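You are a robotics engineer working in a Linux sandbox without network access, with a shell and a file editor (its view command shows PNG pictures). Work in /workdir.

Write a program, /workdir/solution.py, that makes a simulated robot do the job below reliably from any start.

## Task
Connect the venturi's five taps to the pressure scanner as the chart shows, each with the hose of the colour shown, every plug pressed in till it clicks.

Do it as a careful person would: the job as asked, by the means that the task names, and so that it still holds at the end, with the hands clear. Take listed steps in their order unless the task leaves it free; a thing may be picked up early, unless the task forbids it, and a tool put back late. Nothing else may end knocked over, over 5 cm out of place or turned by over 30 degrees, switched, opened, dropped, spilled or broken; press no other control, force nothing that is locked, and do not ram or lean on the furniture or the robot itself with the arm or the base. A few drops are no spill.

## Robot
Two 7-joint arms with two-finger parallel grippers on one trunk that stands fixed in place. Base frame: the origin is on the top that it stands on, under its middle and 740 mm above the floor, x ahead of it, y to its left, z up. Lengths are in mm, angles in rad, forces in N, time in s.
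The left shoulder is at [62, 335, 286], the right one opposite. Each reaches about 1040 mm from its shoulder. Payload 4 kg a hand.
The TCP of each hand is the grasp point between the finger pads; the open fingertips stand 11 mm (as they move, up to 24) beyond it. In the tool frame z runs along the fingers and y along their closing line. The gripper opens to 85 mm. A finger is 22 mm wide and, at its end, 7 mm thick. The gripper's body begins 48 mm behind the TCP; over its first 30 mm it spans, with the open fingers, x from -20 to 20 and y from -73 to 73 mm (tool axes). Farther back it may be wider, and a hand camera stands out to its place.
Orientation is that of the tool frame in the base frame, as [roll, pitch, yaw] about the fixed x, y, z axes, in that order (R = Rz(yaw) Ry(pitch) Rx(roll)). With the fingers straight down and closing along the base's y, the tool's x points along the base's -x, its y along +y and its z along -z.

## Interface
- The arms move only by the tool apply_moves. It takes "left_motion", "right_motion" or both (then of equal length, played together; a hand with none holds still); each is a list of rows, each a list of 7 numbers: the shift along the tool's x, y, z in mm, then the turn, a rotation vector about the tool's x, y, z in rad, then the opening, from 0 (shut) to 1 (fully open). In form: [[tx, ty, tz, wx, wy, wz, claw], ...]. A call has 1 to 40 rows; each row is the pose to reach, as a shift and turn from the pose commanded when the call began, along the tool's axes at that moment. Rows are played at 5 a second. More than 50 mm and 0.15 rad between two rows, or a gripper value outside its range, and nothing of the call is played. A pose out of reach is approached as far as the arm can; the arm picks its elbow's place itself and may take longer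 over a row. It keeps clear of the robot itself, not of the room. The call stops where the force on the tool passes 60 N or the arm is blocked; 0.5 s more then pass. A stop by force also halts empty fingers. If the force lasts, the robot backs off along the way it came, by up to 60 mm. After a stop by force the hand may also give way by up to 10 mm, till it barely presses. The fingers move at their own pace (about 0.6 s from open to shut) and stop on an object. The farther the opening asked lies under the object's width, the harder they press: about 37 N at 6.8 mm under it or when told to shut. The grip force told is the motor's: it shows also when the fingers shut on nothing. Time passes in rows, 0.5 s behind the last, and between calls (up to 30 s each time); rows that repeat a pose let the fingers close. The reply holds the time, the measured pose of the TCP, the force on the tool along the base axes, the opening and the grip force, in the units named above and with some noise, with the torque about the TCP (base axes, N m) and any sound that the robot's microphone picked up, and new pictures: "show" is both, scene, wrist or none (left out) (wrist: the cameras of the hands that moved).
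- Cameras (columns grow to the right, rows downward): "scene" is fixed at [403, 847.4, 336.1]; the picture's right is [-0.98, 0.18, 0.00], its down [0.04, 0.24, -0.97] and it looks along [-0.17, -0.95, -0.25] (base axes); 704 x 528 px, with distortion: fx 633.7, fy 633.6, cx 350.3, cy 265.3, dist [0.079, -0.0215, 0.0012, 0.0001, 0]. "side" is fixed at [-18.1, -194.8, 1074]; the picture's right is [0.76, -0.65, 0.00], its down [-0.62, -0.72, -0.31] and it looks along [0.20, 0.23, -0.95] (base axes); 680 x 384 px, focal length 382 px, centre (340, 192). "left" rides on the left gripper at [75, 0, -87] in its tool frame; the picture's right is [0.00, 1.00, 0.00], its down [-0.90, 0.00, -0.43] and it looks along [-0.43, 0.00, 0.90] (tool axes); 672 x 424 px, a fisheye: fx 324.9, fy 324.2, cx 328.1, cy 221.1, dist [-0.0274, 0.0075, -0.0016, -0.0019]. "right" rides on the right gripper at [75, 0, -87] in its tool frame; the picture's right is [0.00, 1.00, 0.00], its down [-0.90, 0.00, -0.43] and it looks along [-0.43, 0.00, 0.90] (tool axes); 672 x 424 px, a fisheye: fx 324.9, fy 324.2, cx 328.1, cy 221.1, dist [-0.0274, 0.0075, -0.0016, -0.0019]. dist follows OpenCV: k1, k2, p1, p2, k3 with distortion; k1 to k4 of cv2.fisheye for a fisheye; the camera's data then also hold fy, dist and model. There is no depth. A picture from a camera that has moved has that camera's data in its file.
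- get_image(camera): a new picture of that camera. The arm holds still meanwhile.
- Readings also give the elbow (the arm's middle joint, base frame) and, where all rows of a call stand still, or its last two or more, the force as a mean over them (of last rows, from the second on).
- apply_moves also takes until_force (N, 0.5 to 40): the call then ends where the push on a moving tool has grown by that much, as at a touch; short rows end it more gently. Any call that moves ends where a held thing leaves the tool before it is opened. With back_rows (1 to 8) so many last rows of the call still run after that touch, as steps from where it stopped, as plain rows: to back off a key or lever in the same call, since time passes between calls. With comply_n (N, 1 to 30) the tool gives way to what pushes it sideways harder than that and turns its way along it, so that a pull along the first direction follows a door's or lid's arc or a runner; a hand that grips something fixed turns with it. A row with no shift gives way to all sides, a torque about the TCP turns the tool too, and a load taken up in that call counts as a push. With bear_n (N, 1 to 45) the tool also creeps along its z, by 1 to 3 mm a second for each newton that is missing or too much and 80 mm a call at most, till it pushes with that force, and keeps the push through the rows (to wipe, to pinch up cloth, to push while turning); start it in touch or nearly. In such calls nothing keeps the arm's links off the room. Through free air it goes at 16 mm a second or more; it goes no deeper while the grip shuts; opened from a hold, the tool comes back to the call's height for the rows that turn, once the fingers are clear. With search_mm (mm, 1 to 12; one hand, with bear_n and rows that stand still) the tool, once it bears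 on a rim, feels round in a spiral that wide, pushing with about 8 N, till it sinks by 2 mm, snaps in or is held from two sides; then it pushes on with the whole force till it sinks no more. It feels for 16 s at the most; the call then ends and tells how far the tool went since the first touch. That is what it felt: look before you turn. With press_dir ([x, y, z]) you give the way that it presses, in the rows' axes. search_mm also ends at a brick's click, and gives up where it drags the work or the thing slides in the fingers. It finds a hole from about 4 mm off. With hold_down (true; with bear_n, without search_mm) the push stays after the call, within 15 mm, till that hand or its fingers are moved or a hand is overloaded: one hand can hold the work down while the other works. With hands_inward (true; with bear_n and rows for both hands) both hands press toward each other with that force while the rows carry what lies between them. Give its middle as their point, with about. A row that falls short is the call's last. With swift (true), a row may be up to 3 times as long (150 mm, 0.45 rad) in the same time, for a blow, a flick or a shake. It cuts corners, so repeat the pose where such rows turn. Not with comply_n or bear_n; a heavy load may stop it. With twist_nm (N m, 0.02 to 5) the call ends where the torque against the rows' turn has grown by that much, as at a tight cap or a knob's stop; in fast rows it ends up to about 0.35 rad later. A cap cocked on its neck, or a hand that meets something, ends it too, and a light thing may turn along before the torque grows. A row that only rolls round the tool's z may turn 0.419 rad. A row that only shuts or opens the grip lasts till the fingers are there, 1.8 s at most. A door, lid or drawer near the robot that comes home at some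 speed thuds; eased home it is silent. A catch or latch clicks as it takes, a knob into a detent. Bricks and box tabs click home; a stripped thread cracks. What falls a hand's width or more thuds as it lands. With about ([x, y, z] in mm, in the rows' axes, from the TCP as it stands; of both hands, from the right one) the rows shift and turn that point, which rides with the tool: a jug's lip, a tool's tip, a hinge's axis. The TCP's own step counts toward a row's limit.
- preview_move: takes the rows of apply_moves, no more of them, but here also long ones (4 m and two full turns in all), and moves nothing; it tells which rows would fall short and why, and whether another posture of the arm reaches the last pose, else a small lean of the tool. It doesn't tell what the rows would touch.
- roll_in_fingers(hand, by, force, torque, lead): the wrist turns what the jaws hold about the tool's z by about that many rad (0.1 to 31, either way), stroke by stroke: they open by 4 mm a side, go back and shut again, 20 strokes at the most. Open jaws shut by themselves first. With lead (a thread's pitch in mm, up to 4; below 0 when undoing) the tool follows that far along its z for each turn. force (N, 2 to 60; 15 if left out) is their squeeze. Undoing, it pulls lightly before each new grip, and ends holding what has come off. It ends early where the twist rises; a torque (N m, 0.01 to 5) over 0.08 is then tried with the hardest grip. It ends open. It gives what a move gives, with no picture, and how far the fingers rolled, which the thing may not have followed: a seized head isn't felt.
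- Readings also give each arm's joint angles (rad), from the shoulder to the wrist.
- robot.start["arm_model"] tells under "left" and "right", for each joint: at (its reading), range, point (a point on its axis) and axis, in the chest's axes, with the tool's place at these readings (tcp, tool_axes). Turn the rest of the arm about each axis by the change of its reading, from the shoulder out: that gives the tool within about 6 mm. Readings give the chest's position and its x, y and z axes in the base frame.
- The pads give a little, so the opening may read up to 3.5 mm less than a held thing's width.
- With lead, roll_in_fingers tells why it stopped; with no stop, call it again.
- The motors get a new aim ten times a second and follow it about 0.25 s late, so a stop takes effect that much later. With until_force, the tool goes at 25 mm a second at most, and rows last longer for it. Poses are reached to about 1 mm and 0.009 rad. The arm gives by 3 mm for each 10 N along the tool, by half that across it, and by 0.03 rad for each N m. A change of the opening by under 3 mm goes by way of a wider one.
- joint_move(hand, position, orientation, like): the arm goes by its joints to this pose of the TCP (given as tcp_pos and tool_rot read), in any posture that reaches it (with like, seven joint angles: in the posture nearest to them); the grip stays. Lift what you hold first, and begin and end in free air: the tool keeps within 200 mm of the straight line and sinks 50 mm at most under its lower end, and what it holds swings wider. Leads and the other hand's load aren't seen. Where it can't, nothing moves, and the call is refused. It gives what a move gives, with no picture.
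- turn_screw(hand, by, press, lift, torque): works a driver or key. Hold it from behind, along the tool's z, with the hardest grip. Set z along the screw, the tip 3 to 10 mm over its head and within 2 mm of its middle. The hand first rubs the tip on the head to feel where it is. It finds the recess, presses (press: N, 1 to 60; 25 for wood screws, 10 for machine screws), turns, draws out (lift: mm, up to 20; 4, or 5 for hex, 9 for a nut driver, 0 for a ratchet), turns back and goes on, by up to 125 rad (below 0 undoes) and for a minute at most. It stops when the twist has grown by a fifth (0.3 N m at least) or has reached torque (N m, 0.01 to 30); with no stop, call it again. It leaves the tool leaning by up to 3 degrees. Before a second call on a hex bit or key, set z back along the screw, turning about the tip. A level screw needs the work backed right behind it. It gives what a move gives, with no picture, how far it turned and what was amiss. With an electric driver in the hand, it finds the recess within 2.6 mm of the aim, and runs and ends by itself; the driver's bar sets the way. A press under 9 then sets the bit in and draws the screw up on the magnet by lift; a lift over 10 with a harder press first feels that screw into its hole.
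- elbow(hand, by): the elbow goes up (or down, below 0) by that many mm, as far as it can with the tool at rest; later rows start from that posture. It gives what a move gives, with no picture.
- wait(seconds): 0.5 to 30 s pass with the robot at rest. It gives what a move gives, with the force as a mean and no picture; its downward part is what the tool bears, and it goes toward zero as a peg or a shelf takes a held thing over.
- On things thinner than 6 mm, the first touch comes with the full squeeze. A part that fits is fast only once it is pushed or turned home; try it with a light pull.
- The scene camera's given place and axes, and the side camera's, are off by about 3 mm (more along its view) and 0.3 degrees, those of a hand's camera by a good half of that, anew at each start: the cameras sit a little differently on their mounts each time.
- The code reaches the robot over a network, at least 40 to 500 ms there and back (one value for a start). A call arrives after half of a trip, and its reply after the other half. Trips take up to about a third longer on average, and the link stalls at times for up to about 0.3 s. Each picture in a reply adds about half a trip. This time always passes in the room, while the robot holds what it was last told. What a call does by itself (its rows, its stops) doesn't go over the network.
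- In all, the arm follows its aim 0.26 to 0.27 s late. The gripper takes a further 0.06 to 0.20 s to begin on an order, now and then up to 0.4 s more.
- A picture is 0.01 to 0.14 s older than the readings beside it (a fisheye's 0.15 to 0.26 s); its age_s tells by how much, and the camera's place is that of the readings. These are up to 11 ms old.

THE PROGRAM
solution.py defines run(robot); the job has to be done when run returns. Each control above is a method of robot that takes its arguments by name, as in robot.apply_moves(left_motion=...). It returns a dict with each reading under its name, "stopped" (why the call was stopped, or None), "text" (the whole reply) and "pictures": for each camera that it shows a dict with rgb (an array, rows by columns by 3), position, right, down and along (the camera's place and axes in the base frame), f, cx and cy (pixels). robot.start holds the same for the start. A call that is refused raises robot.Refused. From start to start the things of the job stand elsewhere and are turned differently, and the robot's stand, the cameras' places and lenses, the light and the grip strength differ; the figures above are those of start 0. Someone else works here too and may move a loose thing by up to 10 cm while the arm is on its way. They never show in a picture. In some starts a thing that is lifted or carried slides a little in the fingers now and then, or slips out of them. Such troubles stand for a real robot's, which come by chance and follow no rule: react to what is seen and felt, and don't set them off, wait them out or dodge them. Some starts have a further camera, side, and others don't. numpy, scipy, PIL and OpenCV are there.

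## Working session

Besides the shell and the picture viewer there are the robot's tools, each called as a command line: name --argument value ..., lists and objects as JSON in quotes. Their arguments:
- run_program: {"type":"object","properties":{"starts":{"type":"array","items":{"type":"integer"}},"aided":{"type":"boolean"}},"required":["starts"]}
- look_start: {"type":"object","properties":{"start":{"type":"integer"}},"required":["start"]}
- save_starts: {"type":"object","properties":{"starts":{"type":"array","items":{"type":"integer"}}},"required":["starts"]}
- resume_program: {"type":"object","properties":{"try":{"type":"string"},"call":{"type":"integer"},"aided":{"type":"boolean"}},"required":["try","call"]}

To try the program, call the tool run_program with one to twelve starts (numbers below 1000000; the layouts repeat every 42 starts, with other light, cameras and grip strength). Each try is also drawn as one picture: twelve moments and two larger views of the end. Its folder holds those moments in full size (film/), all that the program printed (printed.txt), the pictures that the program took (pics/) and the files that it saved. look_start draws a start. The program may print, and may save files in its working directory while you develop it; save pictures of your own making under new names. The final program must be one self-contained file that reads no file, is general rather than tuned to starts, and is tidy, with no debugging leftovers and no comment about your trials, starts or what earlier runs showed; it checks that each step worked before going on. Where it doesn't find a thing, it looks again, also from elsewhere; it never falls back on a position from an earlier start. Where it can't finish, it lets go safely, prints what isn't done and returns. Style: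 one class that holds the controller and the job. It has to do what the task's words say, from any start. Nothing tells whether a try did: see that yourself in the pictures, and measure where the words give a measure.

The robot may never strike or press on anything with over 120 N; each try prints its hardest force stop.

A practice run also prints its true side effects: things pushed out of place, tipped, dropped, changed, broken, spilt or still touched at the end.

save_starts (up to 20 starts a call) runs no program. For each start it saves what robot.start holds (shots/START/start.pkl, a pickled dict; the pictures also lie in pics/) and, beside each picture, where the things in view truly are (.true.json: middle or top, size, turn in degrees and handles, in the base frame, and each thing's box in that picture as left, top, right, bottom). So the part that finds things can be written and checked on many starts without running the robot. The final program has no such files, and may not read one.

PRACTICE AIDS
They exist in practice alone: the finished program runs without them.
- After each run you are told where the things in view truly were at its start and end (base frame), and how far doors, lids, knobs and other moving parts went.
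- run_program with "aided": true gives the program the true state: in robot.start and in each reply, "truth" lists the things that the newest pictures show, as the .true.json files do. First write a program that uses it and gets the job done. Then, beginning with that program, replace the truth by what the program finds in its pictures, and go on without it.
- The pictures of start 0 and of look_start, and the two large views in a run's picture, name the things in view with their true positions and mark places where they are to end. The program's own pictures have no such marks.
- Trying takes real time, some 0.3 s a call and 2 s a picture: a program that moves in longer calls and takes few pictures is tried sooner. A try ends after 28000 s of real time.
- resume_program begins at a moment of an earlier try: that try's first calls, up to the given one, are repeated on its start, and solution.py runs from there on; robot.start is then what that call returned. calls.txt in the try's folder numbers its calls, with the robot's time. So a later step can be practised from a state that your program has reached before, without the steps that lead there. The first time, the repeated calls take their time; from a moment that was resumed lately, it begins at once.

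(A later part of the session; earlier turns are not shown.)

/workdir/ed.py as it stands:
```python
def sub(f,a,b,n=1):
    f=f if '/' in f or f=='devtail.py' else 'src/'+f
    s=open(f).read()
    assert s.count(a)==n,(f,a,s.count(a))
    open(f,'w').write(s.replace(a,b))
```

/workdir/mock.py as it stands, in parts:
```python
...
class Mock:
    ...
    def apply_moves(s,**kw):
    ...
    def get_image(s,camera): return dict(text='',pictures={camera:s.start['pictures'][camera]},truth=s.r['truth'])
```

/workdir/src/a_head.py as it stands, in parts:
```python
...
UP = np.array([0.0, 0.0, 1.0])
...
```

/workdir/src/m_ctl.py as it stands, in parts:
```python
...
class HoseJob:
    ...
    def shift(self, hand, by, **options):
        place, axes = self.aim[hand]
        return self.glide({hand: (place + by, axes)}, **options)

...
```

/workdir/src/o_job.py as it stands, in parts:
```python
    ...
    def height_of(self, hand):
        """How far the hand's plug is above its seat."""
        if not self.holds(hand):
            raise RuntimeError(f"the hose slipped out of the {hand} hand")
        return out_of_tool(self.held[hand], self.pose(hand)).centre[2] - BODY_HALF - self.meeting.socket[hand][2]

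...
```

```bash
cd /workdir && cat src/o_job.py
```

```text
    # ------------------------------------------------ getting to know the bench

    def raise_hands(self):
        for back in (np.inf, 420):
            self.glide({h: (np.array([min(p[0], back), p[1], 400]), r) for h, (p, r) in self.aim.items()})

    def survey_chart(self):
        """Reads the chart and notes where it stands; gives {colour: (tap, port)}."""
        self.park("right")
        for x, y, z in ((320, 170, 470), (340, 260, 490), (300, 90, 470), (260, 190, 520), (400, 190, 520)):
            chart = read_chart(self.view_from("left", np.array([x, y, z]), [x + 210, y, 110], 0))
            if chart:
                self.boxes[0] = chart_box(*chart[:2])
                return chart[2]
        raise RuntimeError("the chart could not be read")

    def survey_rig(self):
        """Finds the taps and the ports, and checks the hand cameras' mounts and colours against them."""
        views, rows = [], None
        for eye in ((290, 190, 430), (220, 90, 400), (330, 280, 400)):
            if rows is None:
                views.append(self.view_from("left", np.array(eye), [290, 170, 0]))
                rows = find_rows(views)
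        if rows is None:
            raise RuntimeError("the venturi and the scanner were not found")
        middle = rows[:, :3].mean(0)
        for eyes in (((0, 130, 0), (-30, -110, 180)), ((-120, 20, 0), (40, -40, 90)), ((-90, 120, 0), (-90, -120, 0))):
            for hand, side in zip(HANDS, (1, -1)):
                self.park(OTHER[hand])
                views += [self.view_from(hand, middle + [x, side * y, 250], middle, top) for x, y, top in eyes]
            rows, errors, agreed = adjust_rows(views, rows)
            if np.sort(agreed.reshape(2, 5))[:, 1].min() >= 3:
                break
        else:
            raise RuntimeError("the sockets could not be measured")
        self.mount_error = errors
        taps, ports = (row_points(*row) for row in rows)
        self.white = {h: scanner_white([v for v in views if v.hand == h], ports) for h in HANDS}
        axes = frame(UP, ports[2] - taps[2])
        self.boxes[1:] = [(taps[2] - 25 * UP, axes, np.array([25.0, 180.0, 28.0])),
                          (ports[2] - 25 * UP, axes, np.array([42.0, 150.0, 25.0]))]
        self.rig_box = middle * [1, 1, 0], axes, np.array([110.0, 190.0, 50.0])
        return taps, ports

    def survey(self):
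        self.raise_hands()
        chart = self.survey_chart()
        taps, ports = self.survey_rig()
        self.sockets = {c: (taps[tap], ports[port]) for c, (tap, port) in chart.items()}

    def plugged_sockets(self):
        """Looks at the rig from three sides; gives for each hose the sockets in which its plugs stand."""
        middle = self.rig_box[0] + SOCKET_HEIGHT * UP
        self.park("right")
        views = [self.view_from("left", middle + eye, middle)
                 for eye in ([0, -190, 300], [-120, 0, 320], [0, 190, 300])]
        return {colour: [s for s in ends if np.mean([vacancy(v, colour, s) for v in views]) < 0.02]
                for colour, ends in self.sockets.items()}

    # ------------------------------------------------ picking a hose up

    def holds(self, hand):
        """Whether the hand still has the hose between its fingers."""
        least, most = (2.5, 9.0) if self.held[hand] and by_tube(self.held[hand]) else (13.0, 18.5)
        if not least < self.width(hand) < most:
            self.held[hand] = None
        return self.held[hand] is not None

    def find_hose(self, colour):
        """Looks for the hose till a good place is found to take it by; gives the plan for that."""
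        if self.latched > 2 * len(self.done):
            plan = self.plan_pick(map(seated_plug, self.plugged_sockets()[colour]))
            if plan:
                return plan
        plans, seen = [], []
        for hand, x, y in LOOKOUTS:
            self.park(OTHER[hand])
            view = self.view_from(hand, np.array([x, y, 440]), [x, y, 0])
            plugs = lying_plugs(view, colour)
            holds = [hold for plug in plugs for hold in handholds(view, colour, plug)]
            for hold in holds:
                hold.cost += 3 * hold.crossed + 4 * sum(length(hold.centre - p) < 20 for p in self.misses)
            plans += filter(None, [self.plan_pick(holds)])
            seen += [plug.centre for plug in plugs if plug.score > 0.6]
            both_ends = any(length(a - b) > 40 for a, b in itertools.combinations(seen, 2))
            if any(p.costs.min() < 5 * len(plans) + 10 * both_ends for p in plans):
                break
        if not plans:
            raise RuntimeError("the hose was not found where a hand can take it")
        return min(plans, key=lambda p: p.costs.min())

    def grasp(self, colour, plan):
        """Shuts the planned hand on a hose that lies on the bench, or on a plug that stands in its socket."""
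        hand, hold = plan.hand, plan.hold
        self.park(OTHER[hand])
        self.travel(hand, plan.above, plan.costs)
        for height in (60, 25):
            if is_lying(hold):
                view = self.look(hand)
                plug = plug_near(view, colour, hold.plug)
                holds = handholds(view, colour, plug) if plug else []
                if len(holds) <= hold.index or holds[hold.index].cost > plan.hold.cost + 11:
                    raise RuntimeError("the hose no longer lies free where it was seen")
                hold = holds[hold.index]
            self.claw[hand] = hold.opening / 85 if height == 25 else 1.0
            place, axes = holding_pose(hold.centre, hold.axis, plan.lean, plan.grip)
            if not self.glide({hand: (place + height * UP, axes)}):
                raise RuntimeError("the hand did not get to the hose")
        self.glide({hand: (place, axes)}, step=4.0, until_force=8)
        if length(self.pose(hand)[0] - place) < 4:
            self.grip(hand, 0)
            grip = into_tool(hold, self.pose(hand))
            grip.centre += hold.behind * grip.axis
            self.held[hand] = grip if hold.behind else held_plug(self.look(hand), colour, grip)
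        if not self.holds(hand):
            self.grip(hand, hold.opening)
            self.shift(hand, 60 * UP, step=12.0)
            raise RuntimeError("the fingers missed the hose")

    def pick(self, colour):
        """Takes the hose at one end, draws it out from under any that lies across it, and lifts it off the bench.

        A hose that can only be taken by its middle is laid down again where there is more room.
        """
        plan = self.find_hose(colour)
        self.misses.append(plan.hold.centre)
        self.grasp(colour, plan)
        self.misses.pop()
        place, axes = self.aim[plan.hand]
        draw = self.plan_draw(plan.hand, plan.hold.axis) if plan.hold.crossed else []
        for offset in draw + [280 * UP]:
            if not self.glide({plan.hand: (place + offset, axes)}, step=15.0):
                raise RuntimeError("the hose did not come up with the hand")
        if plan.hold.behind > NEAR_END:
            self.set_down(plan.hand)

    def set_down(self, hand):
        """Lays the hose that hangs from a hand on the free part of the bench."""
        places, down = np.tile([380.0, -180.0, 330.0], (12, 1)), np.array([-60, 0, -290])
        q, pose = postures(self.arms[hand], places, frame(-UP, heading(np.arange(-90, 90, 15.0))), (0,))
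        cost = self.rehearse(hand, q, (places[pose] + down, forward(self.arms[hand], q)[1]), 3)[1]
        self.park(OTHER[hand])
        self.travel(hand, q[np.isfinite(cost)], cost[np.isfinite(cost)], floor=HANGING_FLOOR)
        self.shift(hand, down, step=12.0, until_force=6)
        self.held[hand] = None
        self.grip(hand, 40)
        self.withdraw()

    # ------------------------------------------------ taking the other end

    def measure_grip(self, colour, hand):
        if not self.holds(hand):
            raise RuntimeError(f"the hose slipped out of the {hand} hand")
        if not by_tube(self.held[hand]):
            self.held[hand] = held_plug(self.look(hand), colour, self.held[hand]) or self.held[hand]

    def let_go(self, hand):
        """Opens one of two hands that hold a hose, so that it hangs from the other."""
        keeper = OTHER[hand]
        (place, axes), (kept, kept_axes) = self.aim[hand], self.aim[keeper]
        away = unit((place - kept) * [1, 1, 0])
        if kept[2] < 300:
            self.glide({keeper: (np.r_[kept[:2], 300], kept_axes), hand: (np.r_[(place + 30 * away)[:2], 330], axes)})
        self.held[hand] = None
        self.grip(hand, 85)
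        self.shift(hand, 50 * away - 50 * axes[:, 2])

    def watch_hanging(self, colour, taker, guess, reach):
        """The hanging plug at rest, else the middle of its swing.

        From afar, it also looks from beside and above, till the plug is seen clearly or twice in the same place.
        """
        holder, side = OTHER[taker], self.aim[taker][1][:, 1]
        steps = [50 * side, -100 * side, 50 * side + 45 * UP] if reach > 50 else []
        glimpses, swing = [], []
        for _ in range(9):
            if not self.holds(holder):
                raise RuntimeError(f"the hose slipped out of the {holder} hand")
            plug = hanging_plug(self.look(taker), colour, guess, reach)
            sure = plug and (plug.score > 0.54 or any(length(plug.centre - g.centre) < 12 for g in glimpses))
            if steps and not sure:
                glimpses += filter(None, [plug])
                self.shift(taker, steps.pop(0))
            elif not plug:
                raise RuntimeError("the hanging plug was not found")
            elif length(plug.centre - guess.centre) < min(0.15 * reach, 16):
                return plug
            else:
                guess = plug
                swing.append([plug.centre, plug.axis])
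                self.call("wait", seconds=0.5)
        centre, axis = np.mean(swing, 0)
        return Record(centre=centre, axis=unit(axis))

    def meet(self, colour, holder, meeting):
        """Brings the free hand in front of the plug that hangs from the other; gives that plug."""
        taker, self.meeting = OTHER[holder], meeting
        if self.setbacks or self.clearance(holder, meeting.start[holder], 20.0, self.body(taker)) < 100:
            self.park(taker)
        self.travel(holder, meeting.start[holder], floor=HANGING_FLOOR)
        self.travel(taker, meeting.start[taker])
        return self.watch_hanging(colour, taker, Record(centre=meeting.spot, axis=-UP), 150)

    def take_other_end(self, colour, holder):
        """The free hand takes the plug that hangs from the other."""
        taker = OTHER[holder]
        self.measure_grip(colour, holder)
        meeting = self.plan_meeting(colour, holder, self.held[holder], likely_hanging(self.held[holder]))
        if not meeting:
            raise RuntimeError("no way to bring both hands to the sockets")
        plug = self.meet(colour, holder, meeting)
        if tilt_cost(plug.axis, meeting.yaw) > 5 or length(plug.centre - meeting.spot) > 110:
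            better = self.plan_meeting(colour, holder, self.held[holder], into_tool(plug, self.pose(holder)))
            plug = self.meet(colour, holder, better) if better else plug
        self.shift(holder, self.meeting.spot - plug.centre, step=8.0)
        plug.centre = self.meeting.spot
        for distance, reach in ((45, 40), (0, 25), (0, 15)):
            plug = self.watch_hanging(colour, taker, plug, reach)
            grip, pose = catching_pose(plug, self.meeting.yaw)
            if not self.glide({taker: standoff(pose, distance)}, step=15.0):
                raise RuntimeError("the hand did not get to the hanging plug")
        self.grip(taker, 0)
        self.held[taker] = held_plug(self.look(taker), colour, grip)
        if not self.holds(taker):
            self.grip(taker, 85)
            self.glide({taker: standoff(self.aim[taker], 90)})
            raise RuntimeError("the fingers missed the hanging plug")
        self.measure_grip(colour, holder)

    # ------------------------------------------------ plugging in

    def over_socket(self, hand, height):
        """The pose that holds the hand's plug this far above its seat."""
        centre = self.meeting.socket[hand] + (BODY_HALF + height) * UP
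        return holding_pose(centre, -UP, heading(self.meeting.lean[hand]), self.held[hand])

    def height_of(self, hand):
        """How far the hand's plug is above its seat."""
        if not self.holds(hand):
            raise RuntimeError(f"the hose slipped out of the {hand} hand")
        return out_of_tool(self.held[hand], self.pose(hand)).centre[2] - BODY_HALF - self.meeting.socket[hand][2]

    def push_home(self, hand):
        """Pushes on a plug that stands in its socket, and harder if it doesn't click."""
        before = self.latched
        for force in (15, 26):
            if self.latched <= before:
                self.shift(hand, -15 * UP, step=0.8, until_force=force)

    def press_in(self, colour, hand):
        """Presses the hand's plug into its socket, down to its seat; tells whether it clicked."""
        for offset, rim in ((0.0, 8.5), (-1.5, 5.0), (1.5, 5.0)):
            if offset:
                self.glide({hand: self.over_socket(hand, 25)}, step=8.0)
            self.measure_grip(colour, hand)
            if not grip_is_good(self.held[hand]):
                break
            place, axes = self.over_socket(hand, 16)
            before = self.latched
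            if not self.glide({hand: (place + offset * heading(self.meeting.lean[hand]), axes)}, step=5.0):
                break
            self.shift(hand, -22 * UP, step=1.2, until_force=6)
            if self.latched <= before and self.height_of(hand) > rim:
                self.play({hand: [self.aim[hand]] * 10}, bear_n=16, search_mm=4, press_dir=(-UP @ axes).tolist())
            if self.latched <= before and self.height_of(hand) <= 8.5:
                self.push_home(hand)
            if self.latched > before and self.height_of(hand) > 1:
                self.shift(hand, -10 * UP, step=0.8, until_force=18)
            if self.latched > before:
                return True
        return False

    def leave_plug(self, colour, hand):
        """Opens a hand on its seated plug and draws it back. If the hose has caught on a knuckle, rolls it off."""
        self.held[hand] = None
        self.grip(hand, 30)
        place, axes = self.aim[hand]
        side = np.sign((np.mean(self.sockets[colour], 0) - place) @ axes[:, 1])
        places = place + 60 * UP - np.outer([45, 25, 10], unit(axes[:, 2] * [1, 1, 0]))
        for roll in (0.0, 0.5, 0.8, 1.1):
            rolled = axes @ turn(-side * roll * UP)
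            cost = self.rehearse(hand, self.joints(hand).repeat(3, 0), (places, rolled), 2)[1]
            if roll and np.isinf(cost).all():
                return
            if roll:
                self.claw[hand] = 45 / 85
                self.glide({hand: (place + 12 * UP, rolled)}, until_force=10)
            goal = places[np.argmin(np.minimum(cost, [30, 20, 10]) + [0, 1, 2])]
            if self.glide({hand: (goal, rolled)}, step=4.0, until_force=5):
                return

    def plug_in(self, colour):
        """Carries both plugs to their sockets and presses them in; an end that is held badly is let go instead."""
        worst = min(self.meeting.socket, key=lambda h: bool(grip_is_good(self.held[h])))
        plans = grip_is_good(self.held[worst]) and [p for d in DETOURS for p in self.plan_carries(self.meeting, d)]
        if not plans:
            self.let_go(worst)
            return
        plan = min(plans, key=lambda p: p.cost)
        self.meeting.lean, way_back = plan.lean, []
        way = [{h: (place + plan.detour, axes) for h, (place, axes) in self.aim.items()}] if any(plan.detour) else []
        way += [{h: self.over_socket(h, z) for h in HANDS} for z in (CARRY_HEIGHT - BODY_HALF - SOCKET_HEIGHT, 30)]
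        for poses in way:
            way_back.insert(0, dict(self.aim))
            if not self.glide(poses, step=18.0):
                raise RuntimeError("the hands were stopped on their way to the sockets")
            if not all(map(self.holds, HANDS)):
                raise RuntimeError("a plug slipped out on the way to the sockets")
        before, sockets = self.latched, self.meeting.socket
        hands = sorted(HANDS, key=lambda h: snag_cost(plan.lean[h], sockets[h], sockets[OTHER[h]]))
        for hand in hands:
            if not self.press_in(colour, hand):
                if all(self.glide(poses, step=15.0) for poses in way_back) and all(map(self.holds, HANDS)):
                    self.let_go(hand)
                raise RuntimeError(f"the plug in the {hand} hand could not be pressed home")
        for hand in hands:
            if self.latched < before + 2:
                self.push_home(hand)
        self.done.append(colour)
        for hand in hands:
            self.leave_plug(colour, hand)
        self.withdraw()

    def withdraw(self):
        """Raises both hands clear of the hoses, then opens those that are empty."""
        rise = max([0] + [380 - self.aim[h][0][2] for h in HANDS if self.holds(h)])
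        goals = {h: (p + UP * (rise if self.held[h] else 250 - p[2]), r) for h, (p, r) in self.aim.items()}
        goals = {h: goal for h, goal in goals.items() if goal[0][2] > self.aim[h][0][2]}
        if goals:
            self.glide(goals, step=20.0)
        shut = [h for h in HANDS if not self.holds(h) and self.claw[h] < 1]
        if shut:
            self.claw.update(dict.fromkeys(shut, 1.0))
            self.play({h: [self.aim[h]] for h in shut})

    # ------------------------------------------------ the whole job

    def attempt(self, step, *arguments):
        """Does a step and tells whether it worked; if not, says why and brings the hands clear."""
        try:
            step(*arguments)
        except (RuntimeError, ValueError, self.robot.Refused) as trouble:
            print("Setback:", trouble)
            self.setbacks += 1
            self.withdraw()
            return False
        return True

    def advance(self, colour):
        """Does the next step for a hose, going by how many hands hold it."""
        holders = [h for h in HANDS if self.holds(h)]
        if not holders:
            self.pick(colour)
        elif len(holders) == 1:
            self.take_other_end(colour, *holders)
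        else:
            self.plug_in(colour)

    def connect(self, colour):
        """Works on one hose till it is connected. After every second setback it is laid down and taken up anew."""
        self.setbacks, self.misses = 0, []
        self.grip_costs = self.rate_grips(colour)
        for _ in range(18):
            if not self.attempt(self.advance, colour) and self.setbacks % 2 == 0:
                self.attempt(self.empty_hands)
            if colour in self.done or self.setbacks > 5:
                break
        if not any(self.attempt(self.empty_hands) for _ in range(3)):
            raise RuntimeError(f"the {colour} hose could not be laid down")

    def empty_hands(self):
        if all(map(self.holds, HANDS)):
            self.let_go("left")
        for hand in filter(self.holds, HANDS):
            self.set_down(hand)

    def check_plugs(self):
        """Strikes off the hoses with a plug that came out, and presses on the plugs if one has only come loose."""
        plugged = self.plugged_sockets()
        standing = sum(len(plugged[c]) for c in self.done)
        self.done = [c for c in self.done if len(plugged[c]) == 2]
        for colour in self.done[::-1]:
            for socket in self.sockets[colour]:
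                plan = self.latched < standing and self.plan_pick([seated_plug(socket)])
                if plan:
                    self.grasp(colour, plan)
                    self.push_home(plan.hand)
                    self.leave_plug(colour, plan.hand)
                    self.withdraw()
        self.latched = max(self.latched, standing)

    def connect_all(self):
        order, failures = self.choose_order(), dict.fromkeys(COLOURS, 0)
        for turns in range(12):
            waiting = [c for c in order if c not in self.done and failures[c] < 3]
            if not waiting:
                return
            if turns:
                self.attempt(self.survey_chart)
            colour = min(waiting, key=failures.get)
            self.connect(colour)
            failures[colour] += colour not in self.done
            if len(self.done) == len(COLOURS) or self.latched < 2 * len(self.done):
                self.attempt(self.check_plugs)

    def run(self):
        if any(self.attempt(self.survey) for _ in range(3)):
            self.attempt(self.connect_all)
        if self.attempt(self.empty_hands):
            for hand in HANDS:
                self.attempt(self.park, hand)
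        undone = [c for c in COLOURS if c not in self.done]
        print("Not connected: " + ", ".join(undone) if undone else "All five hoses are connected.")


def run(robot):
    HoseJob(robot).run()
```

```bash
cd /workdir && cat src/m_ctl.py
```

```text
# ---------------------------------------------------------------- the controller and the job

TRAVEL_FLOOR, HANGING_FLOOR = 160.0, 260.0
WRIST_BEND = 0.25  # a move by the joints must not end with the wrist straighter than this
LOOKOUTS = (("right", 290, -170), ("right", 400, -110), ("right", 220, -60), ("right", 330, -320),
            ("left", 250, 130), ("left", 250, 330))
DETOURS = ((0, 0, 0), (-70, 0, 0), (70, 0, 0), (0, -70, 0))


class HoseJob:
    def __init__(self, robot):
        self.robot = robot
        self.reading = robot.start
        chest, chest_axes = np.array(robot.start["chest position"]), np.array(robot.start["chest axes"])
        self.arms = {h: arm_from_model(robot.start["arm_model"][h], chest, chest_axes) for h in HANDS}
        self.claw = {h: 1.0 for h in HANDS}
        self.mount_error = {h: np.zeros(6) for h in HANDS}
        self.held = {h: None for h in HANDS}
        self.latched = 0
        self.random = np.random.default_rng(0)
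        self.boxes = [chart_box(np.array([380.0, 200.0, 0.0]), 0.0, 400)]  # the back of the bench, till it is seen
        self.white = {h: np.ones(3) for h in HANDS}
        self.aim = {h: self.pose(h) for h in HANDS}
        self.sockets = {}
        self.done = []
        self.misses = []
        self.setbacks = 0
        self.rig_box = self.grip_costs = self.meeting = None

    # ------------------------------------------------ readings

    def call(self, name, **arguments):
        self.reading = getattr(self.robot, name)(**arguments)
        self.listen(self.reading)
        return self.reading["stopped"]

    def listen(self, reply):
        """Counts the plugs that are latched: one snaps as it goes in and pops as it comes out."""
        for line in reply["text"].splitlines():
            if line.startswith("heard"):
                self.latched += line.count("snap") - line.count("pop")

    def pose(self, hand):
        return (np.array(self.reading[hand + "_tcp_pos"], float),
                Rotation.from_euler("xyz", self.reading[hand + "_tool_rot"]).as_matrix())

    def joints(self, hand):
        return np.array([self.reading[hand + "_joint angles"]], float)

    def width(self, hand):
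        return float(np.clip(self.reading[hand + "_grip_width"], 0, 85))

    def look(self, hand):
        """A new picture of a hand's camera, with the camera's pose corrected for its mount."""
        reply = self.robot.get_image(camera=hand)
        self.listen(reply)
        return make_view(reply["pictures"][hand], hand, self.mount_error[hand], self.white[hand],
                         {h: (*self.pose(h), self.width(h)) for h in HANDS}, self.body(OTHER[hand]))

    # ------------------------------------------------ clearance

    def body(self, hand):
        return np.vstack([arm_spheres(self.arms[hand], self.joints(hand), self.width(hand))[0],
                          self.arms[hand].column])

    def room_gaps(self, spheres):
        """Gaps from spheres to the bench's fixtures, the mast and the bounds of the work space."""
        centres = spheres[..., :3]
        nearest = (np.array([475.0, 760.0]) - np.abs(centres[..., :2] - [175.0, 0.0])).min(-1)
        for box in self.boxes:
            nearest = np.minimum(nearest, box_distance(centres, box))
        return np.minimum(nearest - spheres[..., 3], sphere_gaps(spheres, MAST))

    def clearance(self, hand, q, width, other=None):
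        """For postures q, the least gap to the room and to the robot itself (other: the other arm's spheres)."""
        arm = self.arms[hand]
        spheres = arm_spheres(arm, q, width)
        other = self.arms[OTHER[hand]].column if other is None else other
        front, upper = spheres[:, :-20:2, None], spheres[:, None, -9:]
        own = (length(front[..., :3] - upper[..., :3]) - front[..., 3] - upper[..., 3]).min((1, 2))
        robot = np.minimum(sphere_gaps(spheres[:, :-9], arm.column).min(1), sphere_gaps(spheres, other).min(1))
        return np.minimum(self.room_gaps(spheres[:, 12:]).min(1), np.minimum(own, robot) - 15)

    # ------------------------------------------------ motion

    def play(self, paths, **options):
        """One call of rows through lists of poses. Keeps track of the commanded poses; tells why it stopped."""
        motions = {}
        for hand, path in paths.items():
            place, axes = self.aim[hand]
            motions[hand + "_motion"] = [np.r_[(p - place) @ axes, turn_vector(axes.T @ r), self.claw[hand]].tolist()
                                         for p, r in path]
        stopped = self.call("apply_moves", **motions, **options)
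        for hand, path in paths.items():
            short = "out of reach" in self.reading["text"] or length(path[-1][0] - self.pose(hand)[0]) > 10
            stopped = stopped or short and "fell short"
            self.aim[hand] = self.pose(hand) if stopped or "bear_n" in options else path[-1]
        return stopped

    def glide(self, goals, step=25.0, **options):
        """Moves one hand or both in straight lines to their goal poses; tells whether they got there."""
        count = max(max(length(p - self.aim[h][0]) / step, length(turn_vector(self.aim[h][1].T @ r)) / 0.09)
                    for h, (p, r) in goals.items())
        shares = np.r_[np.linspace(0, 1, int(count) + 2)[1:], 1]
        paths = {h: [between(self.aim[h], goals[h], s) for s in shares] for h in goals}
        return not any(self.play({h: paths[h][i:i + 40] for h in paths}, **options) for i in range(0, len(shares), 40))

    def shift(self, hand, by, **options):
        place, axes = self.aim[hand]
        return self.glide({hand: (place + by, axes)}, **options)

    def grip(self, hand, width):
        self.claw[hand] = width / 85
        self.play({hand: [self.aim[hand]] * 3})

    def route(self, hand, goals, costs, floor):
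        """A clear way through joint space to one of the goal postures: its corners and that goal's index."""
        arm, other, width = self.arms[hand], self.body(OTHER[hand]), self.width(hand)
        start, arches = self.joints(hand), [arch_spheres(*self.sockets[c]) for c in self.done]
        if self.held[OTHER[hand]]:
            other = np.vstack([other, hanging_spheres(*self.pose(OTHER[hand]), self.held[OTHER[hand]]) - [0, 0, 0, 25]])

        def slack(q):
            place, axes, points, _ = forward(arm, q)
            spheres = hand_spheres(place, axes, width)
            terms = [self.clearance(hand, q, width, other) - 20, (spheres[..., 2] - spheres[..., 3]).min(1) - floor,
                     (box_distance(spheres[..., :3], self.boxes[0]) - spheres[..., 3]).min(1) - 70,
                     points[:, 3, 2] - 380, (70 if self.held[hand] else 100) - angle(axes[:, :, 2], -UP)]
            if self.held[hand]:
                hose = hanging_spheres(place, axes, self.held[hand])
                terms += [sphere_gaps(hose, np.vstack([other, arm.column, *arches])).min(1),
                          self.room_gaps(hose).min(1)]
            return np.stack(terms, 1)

        n = 120
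        places = self.random.uniform([200, -330, floor + 60], [520, 330, max(floor + 200, 480)], (n, 3))
        tools = frame(self.random.normal(0, 0.45, (n, 3)) * [1, 1, 0] - UP, heading(self.random.uniform(0, 360, n)))
        stops = postures(arm, places + [0, 0.35 * arm.shoulder[1], 0], tools, (0,))[0]
        ends = np.vstack([start, goals[np.argsort(costs)[:3]]]).repeat(20, 0)
        places, tools = forward(arm, ends)[:2]
        shifted = follow(arm, ends, places + self.random.normal([40, 0, 20], 60, places.shape), tools)[0]
        stops = np.vstack([stops, shifted, self.random.normal(ends, 0.3)]).clip(arm.low + 0.1, arm.high - 0.1)
        nodes = np.vstack([start, goals, stops[(slack(stops).min(1) > 5) & (np.abs(stops[:, 5]) > WRIST_BEND)]])
        allowed = np.minimum(slack(nodes) - 3, 0)
        weights = length((nodes[:, None] - nodes) * [1.3, 1.3, 1, 1, 0.7, 0.7, 0.5]) + 0.4
        weights += 0.5 * (nodes[:, None, 5] * nodes[:, 5] < 0)
        checked = set()
        for _ in range(1500):
            far, before = dijkstra(weights, indices=0, return_predecessors=True)
            way = [1 + int(np.argmin(far[1:1 + len(goals)] + costs))]
            if not np.isfinite(far[way[0]]):
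                break
            while way[0]:
                way.insert(0, before[way[0]])
            for a, b in set(zip(way, way[1:])) - checked:
                line = np.linspace(nodes[a], nodes[b], int(weights[a, b] / 0.06))
                if (slack(line) < np.minimum(allowed[a], allowed[b])).any():
                    weights[a, b] = weights[b, a] = np.inf
                checked.add((a, b))
            if np.isfinite(weights[way[:-1], way[1:]]).all():
                return nodes[way], way[-1] - 1
        return None, None

    def travel(self, hand, goals, costs=None, floor=TRAVEL_FLOOR):
        """Takes the arm by its joints to the best of the goal postures, above the floor."""
        costs = np.zeros(len(goals)) if costs is None else np.array(costs, float)
        if not len(goals):
            raise RuntimeError(f"out of the {hand} arm's reach")
        for stride in (1.0, 0.7, 1.3, 0.5) * 2:
            best = np.argsort(costs + 0.3 * length(goals - self.joints(hand)))[:40]
            corners, chosen = self.route(hand, goals[best], costs[best], floor)
            if corners is None:
                continue
            steps = np.vstack([np.linspace(a, b, int(np.abs(b - a).max() / stride) + 2)[1:]
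                               for a, b in zip(corners, corners[1:])])
            straight = np.append(np.abs(steps[:-1, 5]) < WRIST_BEND, False)
            steps[straight, 5] = np.copysign(WRIST_BEND, steps[straight, 5])
            if all(self.swing(hand, q) for q in steps):
                return
            costs[best[chosen]] += 3
        raise RuntimeError(f"no clear way for the {hand} arm")

    def swing(self, hand, q):
        """One move by the joints to a posture; tells whether the robot accepted it."""
        place, axes = (part[0] for part in forward(self.arms[hand], q[None])[:2])
        try:
            stopped = self.call("joint_move", hand=hand, position=place.tolist(), like=q.tolist(),
                                orientation=Rotation.from_matrix(axes).as_euler("xyz").tolist())
        except self.robot.Refused:
            return q[5] * self.joints(hand)[0, 5] < 0 and self.bend_wrist_over(hand, q)
        self.aim[hand] = self.pose(hand) if stopped else (place, axes)
        if stopped:
            raise RuntimeError(f"the {hand} arm was stopped on its way")
        return True

    def bend_wrist_over(self, hand, q):
        """Goes by rows to a posture with the wrist bent the other way; tells whether the arm followed."""
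        places, axes = forward(self.arms[hand], np.linspace(self.joints(hand)[0], q, 40))[:2]
        if self.play({hand: list(zip(places, axes))}):
            raise RuntimeError(f"the {hand} arm was stopped on its way")
        return np.abs(self.joints(hand) - q).max() < 0.5

    def view_from(self, hand, eye, target, top=None):
        """Takes a picture of the target from as near to eye as the arm can, the picture's top toward a heading."""
        n = 240
        offsets = self.random.normal(0, 1, (n, 3)) * [1, 1, 0.4] * np.linspace(0, 90, n)[:, None]
        tops = self.random.uniform(0, 360, n)
        q, owner = postures(self.arms[hand], *camera_poses(eye + offsets, target, heading(tops)), (-30, 0, 30))
        costs = length(offsets)[owner] / 25 + 4 * shortfall(joint_room(self.arms[hand], q), 0.4)
        if top is not None:
            costs += (angle(heading(tops[owner]), heading(top)) / 25) ** 2
        spheres = arm_spheres(self.arms[hand], q, self.width(hand))
        clear = ((self.clearance(hand, q, self.width(hand), self.body(OTHER[hand])) > 25)
                 & ((spheres[..., 2] - spheres[..., 3]).min(1) > TRAVEL_FLOOR))
        self.travel(hand, q[clear], costs[clear])
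        self.call("wait", seconds=0.5)
        return self.look(hand)

    def step_aside(self, hand):
        arm = self.arms[hand]
        places = np.tile([330.0, 1.55 * arm.shoulder[1], 380.0], (12, 1))
        if length(self.pose(hand)[0] - places[0]) > 20:
            q, _ = postures(arm, places, frame(-UP, heading(np.arange(0, 360, 30.0))), (0,))
            self.travel(hand, q, 4 * shortfall(joint_room(arm, q), 0.4))

    def park(self, hand):
        """Takes an empty hand out of the other's way, to its own side. If its way is barred, the other goes first."""
        try:
            self.step_aside(hand)
        except RuntimeError:
            if self.held[OTHER[hand]]:
                raise
            self.step_aside(OTHER[hand])
            self.step_aside(hand)
```

```bash
cd /workdir && ls runs | grep -E "start97$"; d=$(ls -d runs/*_start97); grep -n "press_in\|leave_plug\|snap\|pop" $d/log.txt | cut -c1-220 | head -70
```

```text
022_start97
80:>> press_in [red left]
86:#75 150s apply l [254.8 289.   77.5] F[ 0. -0. -0.] w16.1 {'until_force': 15} STOP stopped in row 16 (left hand): the force on the tool changed by as much as was asked; the commanded pose now lies on the row's line, a
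88:  = press_in [red left] -> True (0.2s)
89:>> press_in [red right]
94:#79 162s apply r [381.1 208.7  82. ] F[ 0.  0. -0.] w15.9 {'bear_n': 16} STOP stopped in row 10 (right hand): it sank and bears again, or is held from two sides; the commanded pose is now the measured one ['the right 
96:  = press_in [red right] -> True (0.2s)
97:>> leave_plug [red left]
100:>> leave_plug [red right]
161:>> press_in [white left]
167:#135 270s apply l [242.7  37.3  78.9] F[ 0. -0.  2.] w16.0 {'until_force': 15} STOP stopped in row 17 (left hand): the force on the tool changed by as much as was asked; the commanded pose now lies on the row's line,
169:  = press_in [white left] -> True (0.2s)
170:>> press_in [white right]
176:#139 279s apply r [379.9 155.9  78.9] F[-2. -2. 14.] w15.8 {'until_force': 15}  ['heard: snap']
178:  = press_in [white right] -> True (0.2s)
179:>> leave_plug [white left]
182:>> leave_plug [white right]
246:>> press_in [yellow left]
252:#198 395s apply l [383.2 100.3  80.2] F[ 0. -0.  1.] w16.1 {'until_force': 15} STOP stopped in row 18 (left hand): the force on the tool changed by as much as was asked; the commanded pose now lies on the row's line,
254:  = press_in [yellow left] -> True (0.2s)
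255:>> press_in [yellow right]
261:#202 404s apply r [241.8 201.3  78.8] F[-3. -3. 14.] w15.7 {'until_force': 15}  ['heard: snap']
263:  = press_in [yellow right] -> True (0.2s)
264:>> leave_plug [yellow left]
267:>> leave_plug [yellow right]
333:>> press_in [green left]
339:#263 522s apply l [379.9 287.2  77.6] F[0. 0. 0.] w16.1 {'until_force': 15} STOP stopped in row 17 (left hand): the force on the tool changed by as much as was asked; the commanded pose now lies on the row's line, as
341:  = press_in [green left] -> True (0.2s)
342:>> press_in [green right]
348:#267 531s apply r [247.5 158.1  82.1] F[-0.  0.  1.] w15.9 {'until_force': 15} STOP stopped in row 19 (right hand): the force on the tool changed by as much as was asked; the commanded pose now lies on the row's line
350:  = press_in [green right] -> True (0.2s)
351:>> leave_plug [green left]
354:>> leave_plug [green right]
417:>> press_in [blue right]
423:#325 641s apply r [379.2  44.6  81. ] F[ 1. -1. -0.] w15.6 {'until_force': 15} STOP stopped in row 20 (right hand): the force on the tool changed by as much as was asked; the commanded pose now lies on the row's line
425:  = press_in [blue right] -> True (0.2s)
426:>> press_in [blue left]
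434:#331 659s apply l [244.2  91.8  79.8] F[-3.  3. 28.] w15.9 {'until_force': 26}  ['heard: snap']
436:  = press_in [blue left] -> True (0.2s)
437:>> leave_plug [blue right]
440:>> leave_plug [blue left]
```

```bash
cd /workdir && sed -n 417,450p runs/022_start97/log.txt | cut -c1-420
cat > solution.py <<'EOF'
import numpy as np
from scipy.spatial.transform import Rotation
def show(tag, r):
    print('==', tag, r['clock'], r.get('stopped'))
    for h in ('left', 'right'):
        print('  ', h, r[h + '_tcp_pos'], r[h + '_force'], r[h + '_grip_width'])
    print('  ', [l for l in r['text'].split('\n') if l.startswith('heard')])
    for t in r.get('truth', []):
        if t['name'] == 'blue hose plug': print('  ', {k: t[k] for k in t if k in ('centre', 'tilt', 'yaw')})
def run(robot):
    r = robot.start
    show('start', r)
    for h in ('left', 'right'):
        show('img', robot.get_image(camera=h))
    for h in ('left', 'right'):
        R = Rotation.from_euler('xyz', r[h + '_tool_rot']).as_matrix()
        for f in (15, 26):
            R = Rotation.from_euler('xyz', r[h + '_tool_rot']).as_matrix()
            rows = [list(np.array([0, 0, -0.8 * k]) @ R) + [0, 0, 0, 0] for k in range(1, 9)]
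            r = robot.apply_moves(**{h + '_motion': rows}, until_force=f if f == 15 else 10)
            show(f'push {h} {f}', r)
            show('img', robot.get_image(camera=h))
EOF
```

```text
>> press_in [blue right]
  = held_plug [{hand=right n=322} blue {centre=[ 6.34  0.24 20.16] axis=[0.59 0.01 0.8 ] score=0.76}] -> {centre=[ 6.54  0.16 19.65] axis=[0.6 0.  0.8] score=0.86} (0.2s)
#323 634s apply r [378.9  44.3  95.8] F[-0. -1. -0.] w15.6   
#324 637s apply r [379.2  44.7  86.4] F[ 2. -0.  0.] w15.6 {'until_force': 6} STOP stopped in row 13 (right hand): the force on the tool changed by as much as was asked; the commanded pose now lies on the row's line, as far along as the tool g 
  = height_of [right] -> 5.28 (0.0s)
  = height_of [right] -> 5.28 (0.0s)
#325 641s apply r [379.2  44.6  81. ] F[ 1. -1. -0.] w15.6 {'until_force': 15} STOP stopped in row 20 (right hand): the force on the tool changed by as much as was asked; the commanded pose now lies on the row's line, as far along as the tool g ['heard: snap']
  = height_of [right] -> -0.08 (0.0s)
  = press_in [blue right] -> True (0.2s)
>> press_in [blue left]
  = held_plug [{hand=left n=326} blue {centre=[ 0.08 -0.   23.92] axis=[ 0.75 -0.02  0.66] score=0.88}] -> {centre=[ 0.51 -0.02 23.1 ] axis=[ 0.74 -0.01  0.68] score=0.81} (0.2s)
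#327 643s apply l [245.5  91.5  96.4] F[0. 0. 2.] w15.9   
#328 645s apply l [245.9  91.8  90. ] F[ 1. -0.  3.] w15.9 {'until_force': 6} STOP stopped in row 9 (left hand): the force on the tool changed by as much as was asked; the commanded pose now lies on the row's line, as far along as the tool got 
  = height_of [left] -> 10.89 (0.0s)
#329 651s apply l [244.7  91.9  84.7] F[0. 1. 3.] w15.9 {'bear_n': 16} STOP stopped in row 10 (left hand): it sank and bears again, or is held from two sides; the commanded pose is now the measured one ['the left tool went since the first touch: [-1.6, 0.1, -5.1]']
  = height_of [left] -> 5.51 (0.0s)
#330 654s apply l [244.6  91.9  84.6] F[ 1. -1.  4.] w15.9 {'until_force': 15} STOP stopped in row 11 (left hand): the force on the tool changed by as much as was asked; the commanded pose now lies on the row's line, as far along as the tool go 
#331 659s apply l [244.2  91.8  79.8] F[-3.  3. 28.] w15.9 {'until_force': 26}  ['heard: snap']
  = height_of [left] -> 0.67 (0.0s)
  = press_in [blue left] -> True (0.2s)
>> leave_plug [blue right]
#332 660s apply r [379.2  44.6  81.1] F[-0. -1.  1.] w30.5   
#333 665s apply r [406.   10.  141.6] F[-0. -1. -0.] w30.5 {'until_force': 5}  
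>> leave_plug [blue left]
#334 668s apply l [243.7  92.7  82.9] F[-0.  2.  4.] w30.2   
#335 668s apply l [243.5  92.4  81.2] F[-0.  2.  5.] w30.2 {'until_force': 5} STOP stopped in row 2 (left hand): the force on the tool changed by as much as was asked; the commanded pose now lies on the row's line, as far along as the tool got 
#336 670s apply l [247.6  94.2  92.9] F[5. 6. 8.] w44.7 {'until_force': 10}  
#337 672s apply l [244.8  92.9  96.8] F[1. 5. 3.] w44.7 {'until_force': 5} STOP stopped in row 4 (left hand): the force on the tool changed by as much as was asked; the commanded pose now lies on the row's line, as far along as the tool got 
#338 673s apply l [248.3  94.4  98.7] F[2. 2. 5.] w44.7 {'until_force': 10} STOP stopped in row 4 (left hand): the force on the tool changed by as much as was asked; the commanded pose now lies on the row's line, as far along as the tool got 
#339 674s apply l [247.8  93.7 100.9] F[4. 2. 2.] w44.7 {'until_force': 5} STOP stopped in row 4 (left hand): the force on the tool changed by as much as was asked; the commanded pose now lies on the row's line, as far along as the tool got 
#340 676s apply l [250.9  93.6 102.2] F[3. 1. 6.] w44.7 {'until_force': 10} STOP stopped in row 4 (left hand): the force on the tool changed by as much as was asked; the commanded pose now lies on the row's line, as far along as the tool got 
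#341 677s apply l [251.   92.9 103.7] F[1. 3. 7.] w44.7 {'until_force': 5} STOP stopped in row 3 (left hand): the force on the tool changed by as much as was asked; the commanded pose now lies on the row's line, as far along as the tool got 
>> withdraw []
#342 679s apply l [250.7  90.8 247.7] F[-1. -1. -0.] w45.2 r [406.6   9.9 250.9] F[ 0.  0. -1.] w30.5   
```

resume_program --try "038_start777777" --call 324 --aided true

```text
start 777777: the program crashed; ended at 685 s after 1 calls; force stops 0; side effects: vt blue hose a is still touched; vt blue hose b is still touched; picture: runs/039_start777777/film.png
truly, at the start (base frame, mm): red pressure hose middle [333.0, -215.0, 4.0]; red hose plug middle [218.0, -192.0, 8.0], turned -88.0 degrees; red hose plug middle [445.0, -185.0, 8.0], turned -88.0 degrees; yellow pressure hose middle [267.0, -356.0, 4.0]; yellow hose plug middle [155.0, -324.0, 8.0], turned -93.0 degrees; yellow hose plug middle [382.0, -337.0, 8.0], turned -93.0 degrees; green pressure hose middle [296.0, -102.0, 7.0]; green hose plug middle [182.0, -68.0, 8.0], turned -92.0 degrees; green hose plug middle [413.0, -89.0, 8.0], turned -98.0 degrees; blue pressure hose middle [348.0, -297.0, 4.0]; blue hose plug middle [243.0, -243.0, 8.0], turned -104.0 degrees; blue hose plug middle [464.0, -299.0, 8.0], turned -104.0 degrees; white pressure hose middle [220.0, -110.0, 4.0]; white hose plug middle [105.0, -130.0, 8.0], turned -67.0 degrees; white hose plug middle [316.0, -42.0, 8.0], turned -67.0 degrees; hose chart middle [583.0, 199.0, 133.0], turned -86.0 degrees
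truly, at the end (base frame, mm): red pressure hose middle [307.0, 221.0, 108.0]; red hose plug middle [255.0, 270.0, 57.0], turned -43.0 degrees; red hose plug middle [375.0, 215.0, 55.0], turned -152.0 degrees; yellow pressure hose middle [310.0, 152.0, 107.0]; yellow hose plug middle [254.0, 215.0, 57.0], turned -62.0 degrees; yellow hose plug middle [375.0, 105.0, 55.0], turned 154.0 degrees; green pressure hose middle [324.0, 208.0, 110.0]; green hose plug middle [255.0, 160.0, 57.0], turned 33.0 degrees; green hose plug middle [375.0, 270.0, 55.0], turned -25.0 degrees; blue pressure hose middle [302.0, 56.0, 112.0]; blue hose plug middle [254.0, 105.0, 59.0], turned -91.0 degrees; blue hose plug middle [375.0, 50.0, 55.0], turned -176.0 degrees; white pressure hose middle [324.0, 92.0, 105.0]; white hose plug middle [255.0, 50.0, 57.0], turned -47.0 degrees; white hose plug middle [375.0, 160.0, 55.0], turned -117.0 degrees; hose chart middle [583.0, 199.0, 133.0], turned -86.0 degrees
== start 685.0 stopped in row 15 (right hand): the force on the tool changed by as much as was asked; the commanded pose now lies on the row's line, as far along as the tool got
   left [380.2, 48.7, 81.3] [0.0, -0.1, 0.8] 15.6
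   right [236.5, 104.7, 81.4] [1.6, 3.0, -4.6] 15.9
   ['heard: snap']
   {'centre': [254.0, 105.0, 59.0], 'yaw': -91.0, 'tilt': 4}
   {'centre': [375.0, 50.0, 55.0], 'yaw': -176.0, 'tilt': 1}
Traceback (most recent call last):
  File "solution.py", line 14, in run
    show('img', robot.get_image(camera=h))
    ~~~~^^^^^^^^^^^^^^^^^^^^^^^^^^^^^^^^^^
  File "solution.py", line 4, in show
    print('==', tag, r['clock'], r.get('stopped'))
                     ~^^^^^^^^^
KeyError: 'clock'
```

```bash
cd /workdir && cat > solution.py <<'EOF'
import numpy as np
from scipy.spatial.transform import Rotation
def show(tag, r):
    print('==', tag, r.get('clock'), (r.get('stopped') or '')[:40], *[r.get('right' + k) for k in ('_tcp_pos', '_force', '_grip_width')], [l for l in r['text'].split('\n') if l.startswith('heard')],
      [[t[k] for k in ('centre', 'tilt')] for t in r.get('truth', []) if t['name'] == 'blue hose plug' and t['centre'][0] < 300][:1])
def run(robot):
    r = robot.start
    show('start', r)
    h = 'right'
    for dz in (0.5, 0.5, -1, -1, -1, -1, -1, -1, -1, -1, -1, 2, 2, 2, 1, 1, 1, 1, 1, 1, 1, 1, 1):
        R = Rotation.from_euler('xyz', r[h + '_tool_rot']).as_matrix()
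        rows = [list(np.array([0, 0, dz]) @ R) + [0, 0, 0, 0]] * 4
        r = robot.apply_moves(**{h + '_motion': rows}, show='wrist')
        show(f'dz {dz}', r)
EOF
```

```text
(no output)
```

resume_program --try "038_start777777" --call 324 --aided true

```text
start 777777: the program ran to its end; ended at 719 s after 23 calls; force stops 0; side effects: vt blue hose a is still touched; vt blue hose b is still touched; picture: runs/040_start777777/film.png
truly, at the start (base frame, mm): red pressure hose middle [333.0, -215.0, 4.0]; red hose plug middle [218.0, -192.0, 8.0], turned -88.0 degrees; red hose plug middle [445.0, -185.0, 8.0], turned -88.0 degrees; yellow pressure hose middle [267.0, -356.0, 4.0]; yellow hose plug middle [155.0, -324.0, 8.0], turned -93.0 degrees; yellow hose plug middle [382.0, -337.0, 8.0], turned -93.0 degrees; green pressure hose middle [296.0, -102.0, 7.0]; green hose plug middle [182.0, -68.0, 8.0], turned -92.0 degrees; green hose plug middle [413.0, -89.0, 8.0], turned -98.0 degrees; blue pressure hose middle [348.0, -297.0, 4.0]; blue hose plug middle [243.0, -243.0, 8.0], turned -104.0 degrees; blue hose plug middle [464.0, -299.0, 8.0], turned -104.0 degrees; white pressure hose middle [220.0, -110.0, 4.0]; white hose plug middle [105.0, -130.0, 8.0], turned -67.0 degrees; white hose plug middle [316.0, -42.0, 8.0], turned -67.0 degrees; hose chart middle [583.0, 199.0, 133.0], turned -86.0 degrees
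truly, at the end (base frame, mm): red pressure hose middle [307.0, 221.0, 108.0]; red hose plug middle [255.0, 270.0, 57.0], turned -43.0 degrees; red hose plug middle [375.0, 215.0, 55.0], turned -152.0 degrees; yellow pressure hose middle [310.0, 152.0, 107.0]; yellow hose plug middle [254.0, 215.0, 57.0], turned -62.0 degrees; yellow hose plug middle [375.0, 105.0, 55.0], turned 154.0 degrees; green pressure hose middle [324.0, 208.0, 110.0]; green hose plug middle [255.0, 160.0, 57.0], turned 33.0 degrees; green hose plug middle [375.0, 270.0, 55.0], turned -25.0 degrees; blue pressure hose middle [303.0, 56.0, 115.0]; blue hose plug middle [254.0, 104.0, 65.0], turned -92.0 degrees; blue hose plug middle [375.0, 50.0, 55.0], turned -176.0 degrees; white pressure hose middle [324.0, 92.0, 105.0]; white hose plug middle [255.0, 50.0, 57.0], turned -47.0 degrees; white hose plug middle [375.0, 160.0, 55.0], turned -117.0 degrees; hose chart middle [583.0, 199.0, 133.0], turned -86.0 degrees
== start 685.0 stopped in row 15 (right hand): the forc [236.5, 104.7, 81.4] [1.6, 3.0, -4.6] 15.9 ['heard: snap'] [[[254.0, 105.0, 59.0], 4]]
== dz 0.5 686.5  [236.8, 104.7, 81.6] [1.0, 3.0, -4.2] 15.9 [] [[[254.0, 105.0, 59.0], 3]]
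== dz 0.5 687.9  [236.9, 104.7, 81.6] [1.6, 4.1, -6.9] 15.9 [] [[[254.0, 105.0, 59.0], 3]]
== dz -1 689.4  [236.7, 104.7, 81.5] [1.0, 3.9, -2.9] 15.9 [] [[[254.0, 105.0, 59.0], 4]]
== dz -1 690.9  [236.7, 104.7, 81.5] [0.0, 2.7, -0.4] 15.9 [] [[[254.0, 105.0, 59.0], 4]]
== dz -1 692.4  [236.7, 104.7, 81.5] [-0.2, 1.9, 2.3] 15.9 [] [[[254.0, 105.0, 59.0], 4]]
== dz -1 693.8  [236.6, 104.7, 81.4] [1.6, 3.0, 4.3] 15.9 [] [[[254.0, 105.0, 59.0], 4]]
== dz -1 695.3  [236.5, 104.7, 81.4] [0.9, 2.8, 6.2] 15.9 [] [[[254.0, 105.0, 59.0], 4]]
== dz -1 696.8  [236.5, 104.7, 81.4] [0.3, 1.4, 8.3] 15.9 [] [[[254.0, 105.0, 59.0], 4]]
== dz -1 698.2  [236.5, 104.7, 81.4] [2.1, 3.4, 6.7] 15.9 [] [[[254.0, 105.0, 59.0], 4]]
== dz -1 699.7  [236.3, 104.4, 80.7] [0.1, 1.4, 8.9] 15.9 [] [[[254.0, 105.0, 58.0], 4]]
== dz -1 701.2  [236.4, 104.5, 80.2] [0.2, 1.2, 12.0] 15.9 [] [[[254.0, 105.0, 58.0], 4]]
== dz 2 702.6  [236.3, 104.6, 80.2] [0.1, 1.2, 8.9] 15.9 [] [[[254.0, 105.0, 58.0], 4]]
== dz 2 704.1  [236.4, 104.6, 80.2] [3.2, 1.8, 4.4] 15.9 [] [[[254.0, 105.0, 58.0], 4]]
== dz 2 705.6  [236.6, 104.4, 80.3] [2.3, 4.7, -2.9] 15.9 [] [[[254.0, 105.0, 58.0], 4]]
== dz 1 707.0  [236.6, 104.4, 80.4] [4.4, 5.9, -5.4] 15.9 [] [[[254.0, 105.0, 58.0], 3]]
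== dz 1 708.5  [236.6, 104.4, 80.4] [5.3, 6.0, -8.6] 15.9 [] [[[254.0, 105.0, 58.0], 3]]
== dz 1 710.0  [236.7, 104.4, 80.5] [3.1, 5.1, -7.8] 15.9 [] [[[254.0, 105.0, 58.0], 3]]
== dz 1 711.5  [236.7, 104.4, 80.5] [4.0, 6.2, -8.2] 15.9 [] [[[254.0, 105.0, 58.0], 3]]
== dz 1 712.9  [236.8, 104.3, 80.6] [3.2, 5.8, -10.2] 15.9 [] [[[254.0, 105.0, 58.0], 3]]
== dz 1 714.4  [236.9, 104.4, 81.2] [4.4, 6.0, -11.5] 15.9 [] [[[254.0, 105.0, 58.0], 3]]
== dz 1 715.9  [236.6, 104.4, 82.7] [2.3, 6.1, -11.3] 15.9 [] [[[254.0, 105.0, 60.0], 3]]
== dz 1 717.3  [236.6, 104.4, 83.4] [3.4, 6.8, -10.8] 15.9 [] [[[254.0, 105.0, 60.0], 3]]
== dz 1 718.8  [236.4, 104.3, 87.6] [1.7, 4.8, -3.3] 15.9 [] [[[254.0, 104.0, 65.0], 4]]
```

```bash
cd /workdir && cat ed.py && python3 - <<'EOF'
from ed import sub
sub('src/o_job.py', '''            if self.latched > before and self.height_of(hand) > 1:
                self.shift(hand, -10 * UP, step=0.8, until_force=18)
            if self.latched > before:
                return True
''', '''            if self.latched > before:
                self.seat(hand)
                return True
''')
sub('src/o_job.py', '''    def press_in(self, colour, hand):
''', '''    def seat(self, hand):
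        """A plug clicks a little short of its socket's bottom; pushes it the rest of the way."""
        missing = SEAT_FORCE - self.reading[hand + "_force"][2]
        if missing > 2:
            self.shift(hand, -20 * UP, step=0.8, until_force=min(missing, 26))

    def press_in(self, colour, hand):
''')
sub('src/m_ctl.py', '''WRIST_BEND = 0.25''', '''SEAT_FORCE = 20.0
WRIST_BEND = 0.25''')
EOF
grep -n "seat\b\|SEAT_FORCE" src/*.py
cat > solution.py <<'EOF'
import numpy as np
from scipy.spatial.transform import Rotation
def show(tag, r, h):
    print('==', tag, r.get('clock'), (r.get('stopped') or '')[:40], *[r.get(h + k) for k in ('_tcp_pos', '_force', '_grip_width')], [l for l in r['text'].split('\n') if l.startswith('heard')],
      [[t[k] for k in ('centre', 'tilt')] for t in r.get('truth', []) if t['name'] == 'blue hose plug'][:2])
def run(robot):
    r = robot.start
    for h in ('right', 'left', 'right', 'left'):
        show('before', r, h)
        R = Rotation.from_euler('xyz', r[h + '_tool_rot']).as_matrix()
        rows = [list(np.array([0, 0, -0.77 * k]) @ R) + [0, 0, 0, 0] for k in range(1, 27)]
        r = robot.apply_moves(**{h + '_motion': rows}, show='wrist', until_force=20 - r[h + '_force'][2])
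        show('after ' + h, r, h)
EOF
```

```text
def sub(f,a,b,n=1):
    f=f if '/' in f or f=='devtail.py' else 'src/'+f
    s=open(f).read()
    assert s.count(a)==n,(f,a,s.count(a))
    open(f,'w').write(s.replace(a,b))
src/m_ctl.py:5:SEAT_FORCE = 20.0
src/o_job.py:234:        """The pose that holds the hand's plug this far above its seat."""
src/o_job.py:239:        """How far the hand's plug is above its seat."""
src/o_job.py:251:    def seat(self, hand):
src/o_job.py:253:        missing = SEAT_FORCE - self.reading[hand + "_force"][2]
src/o_job.py:258:        """Presses the hand's plug into its socket, down to its seat; tells whether it clicked."""
src/o_job.py:275:                self.seat(hand)
```

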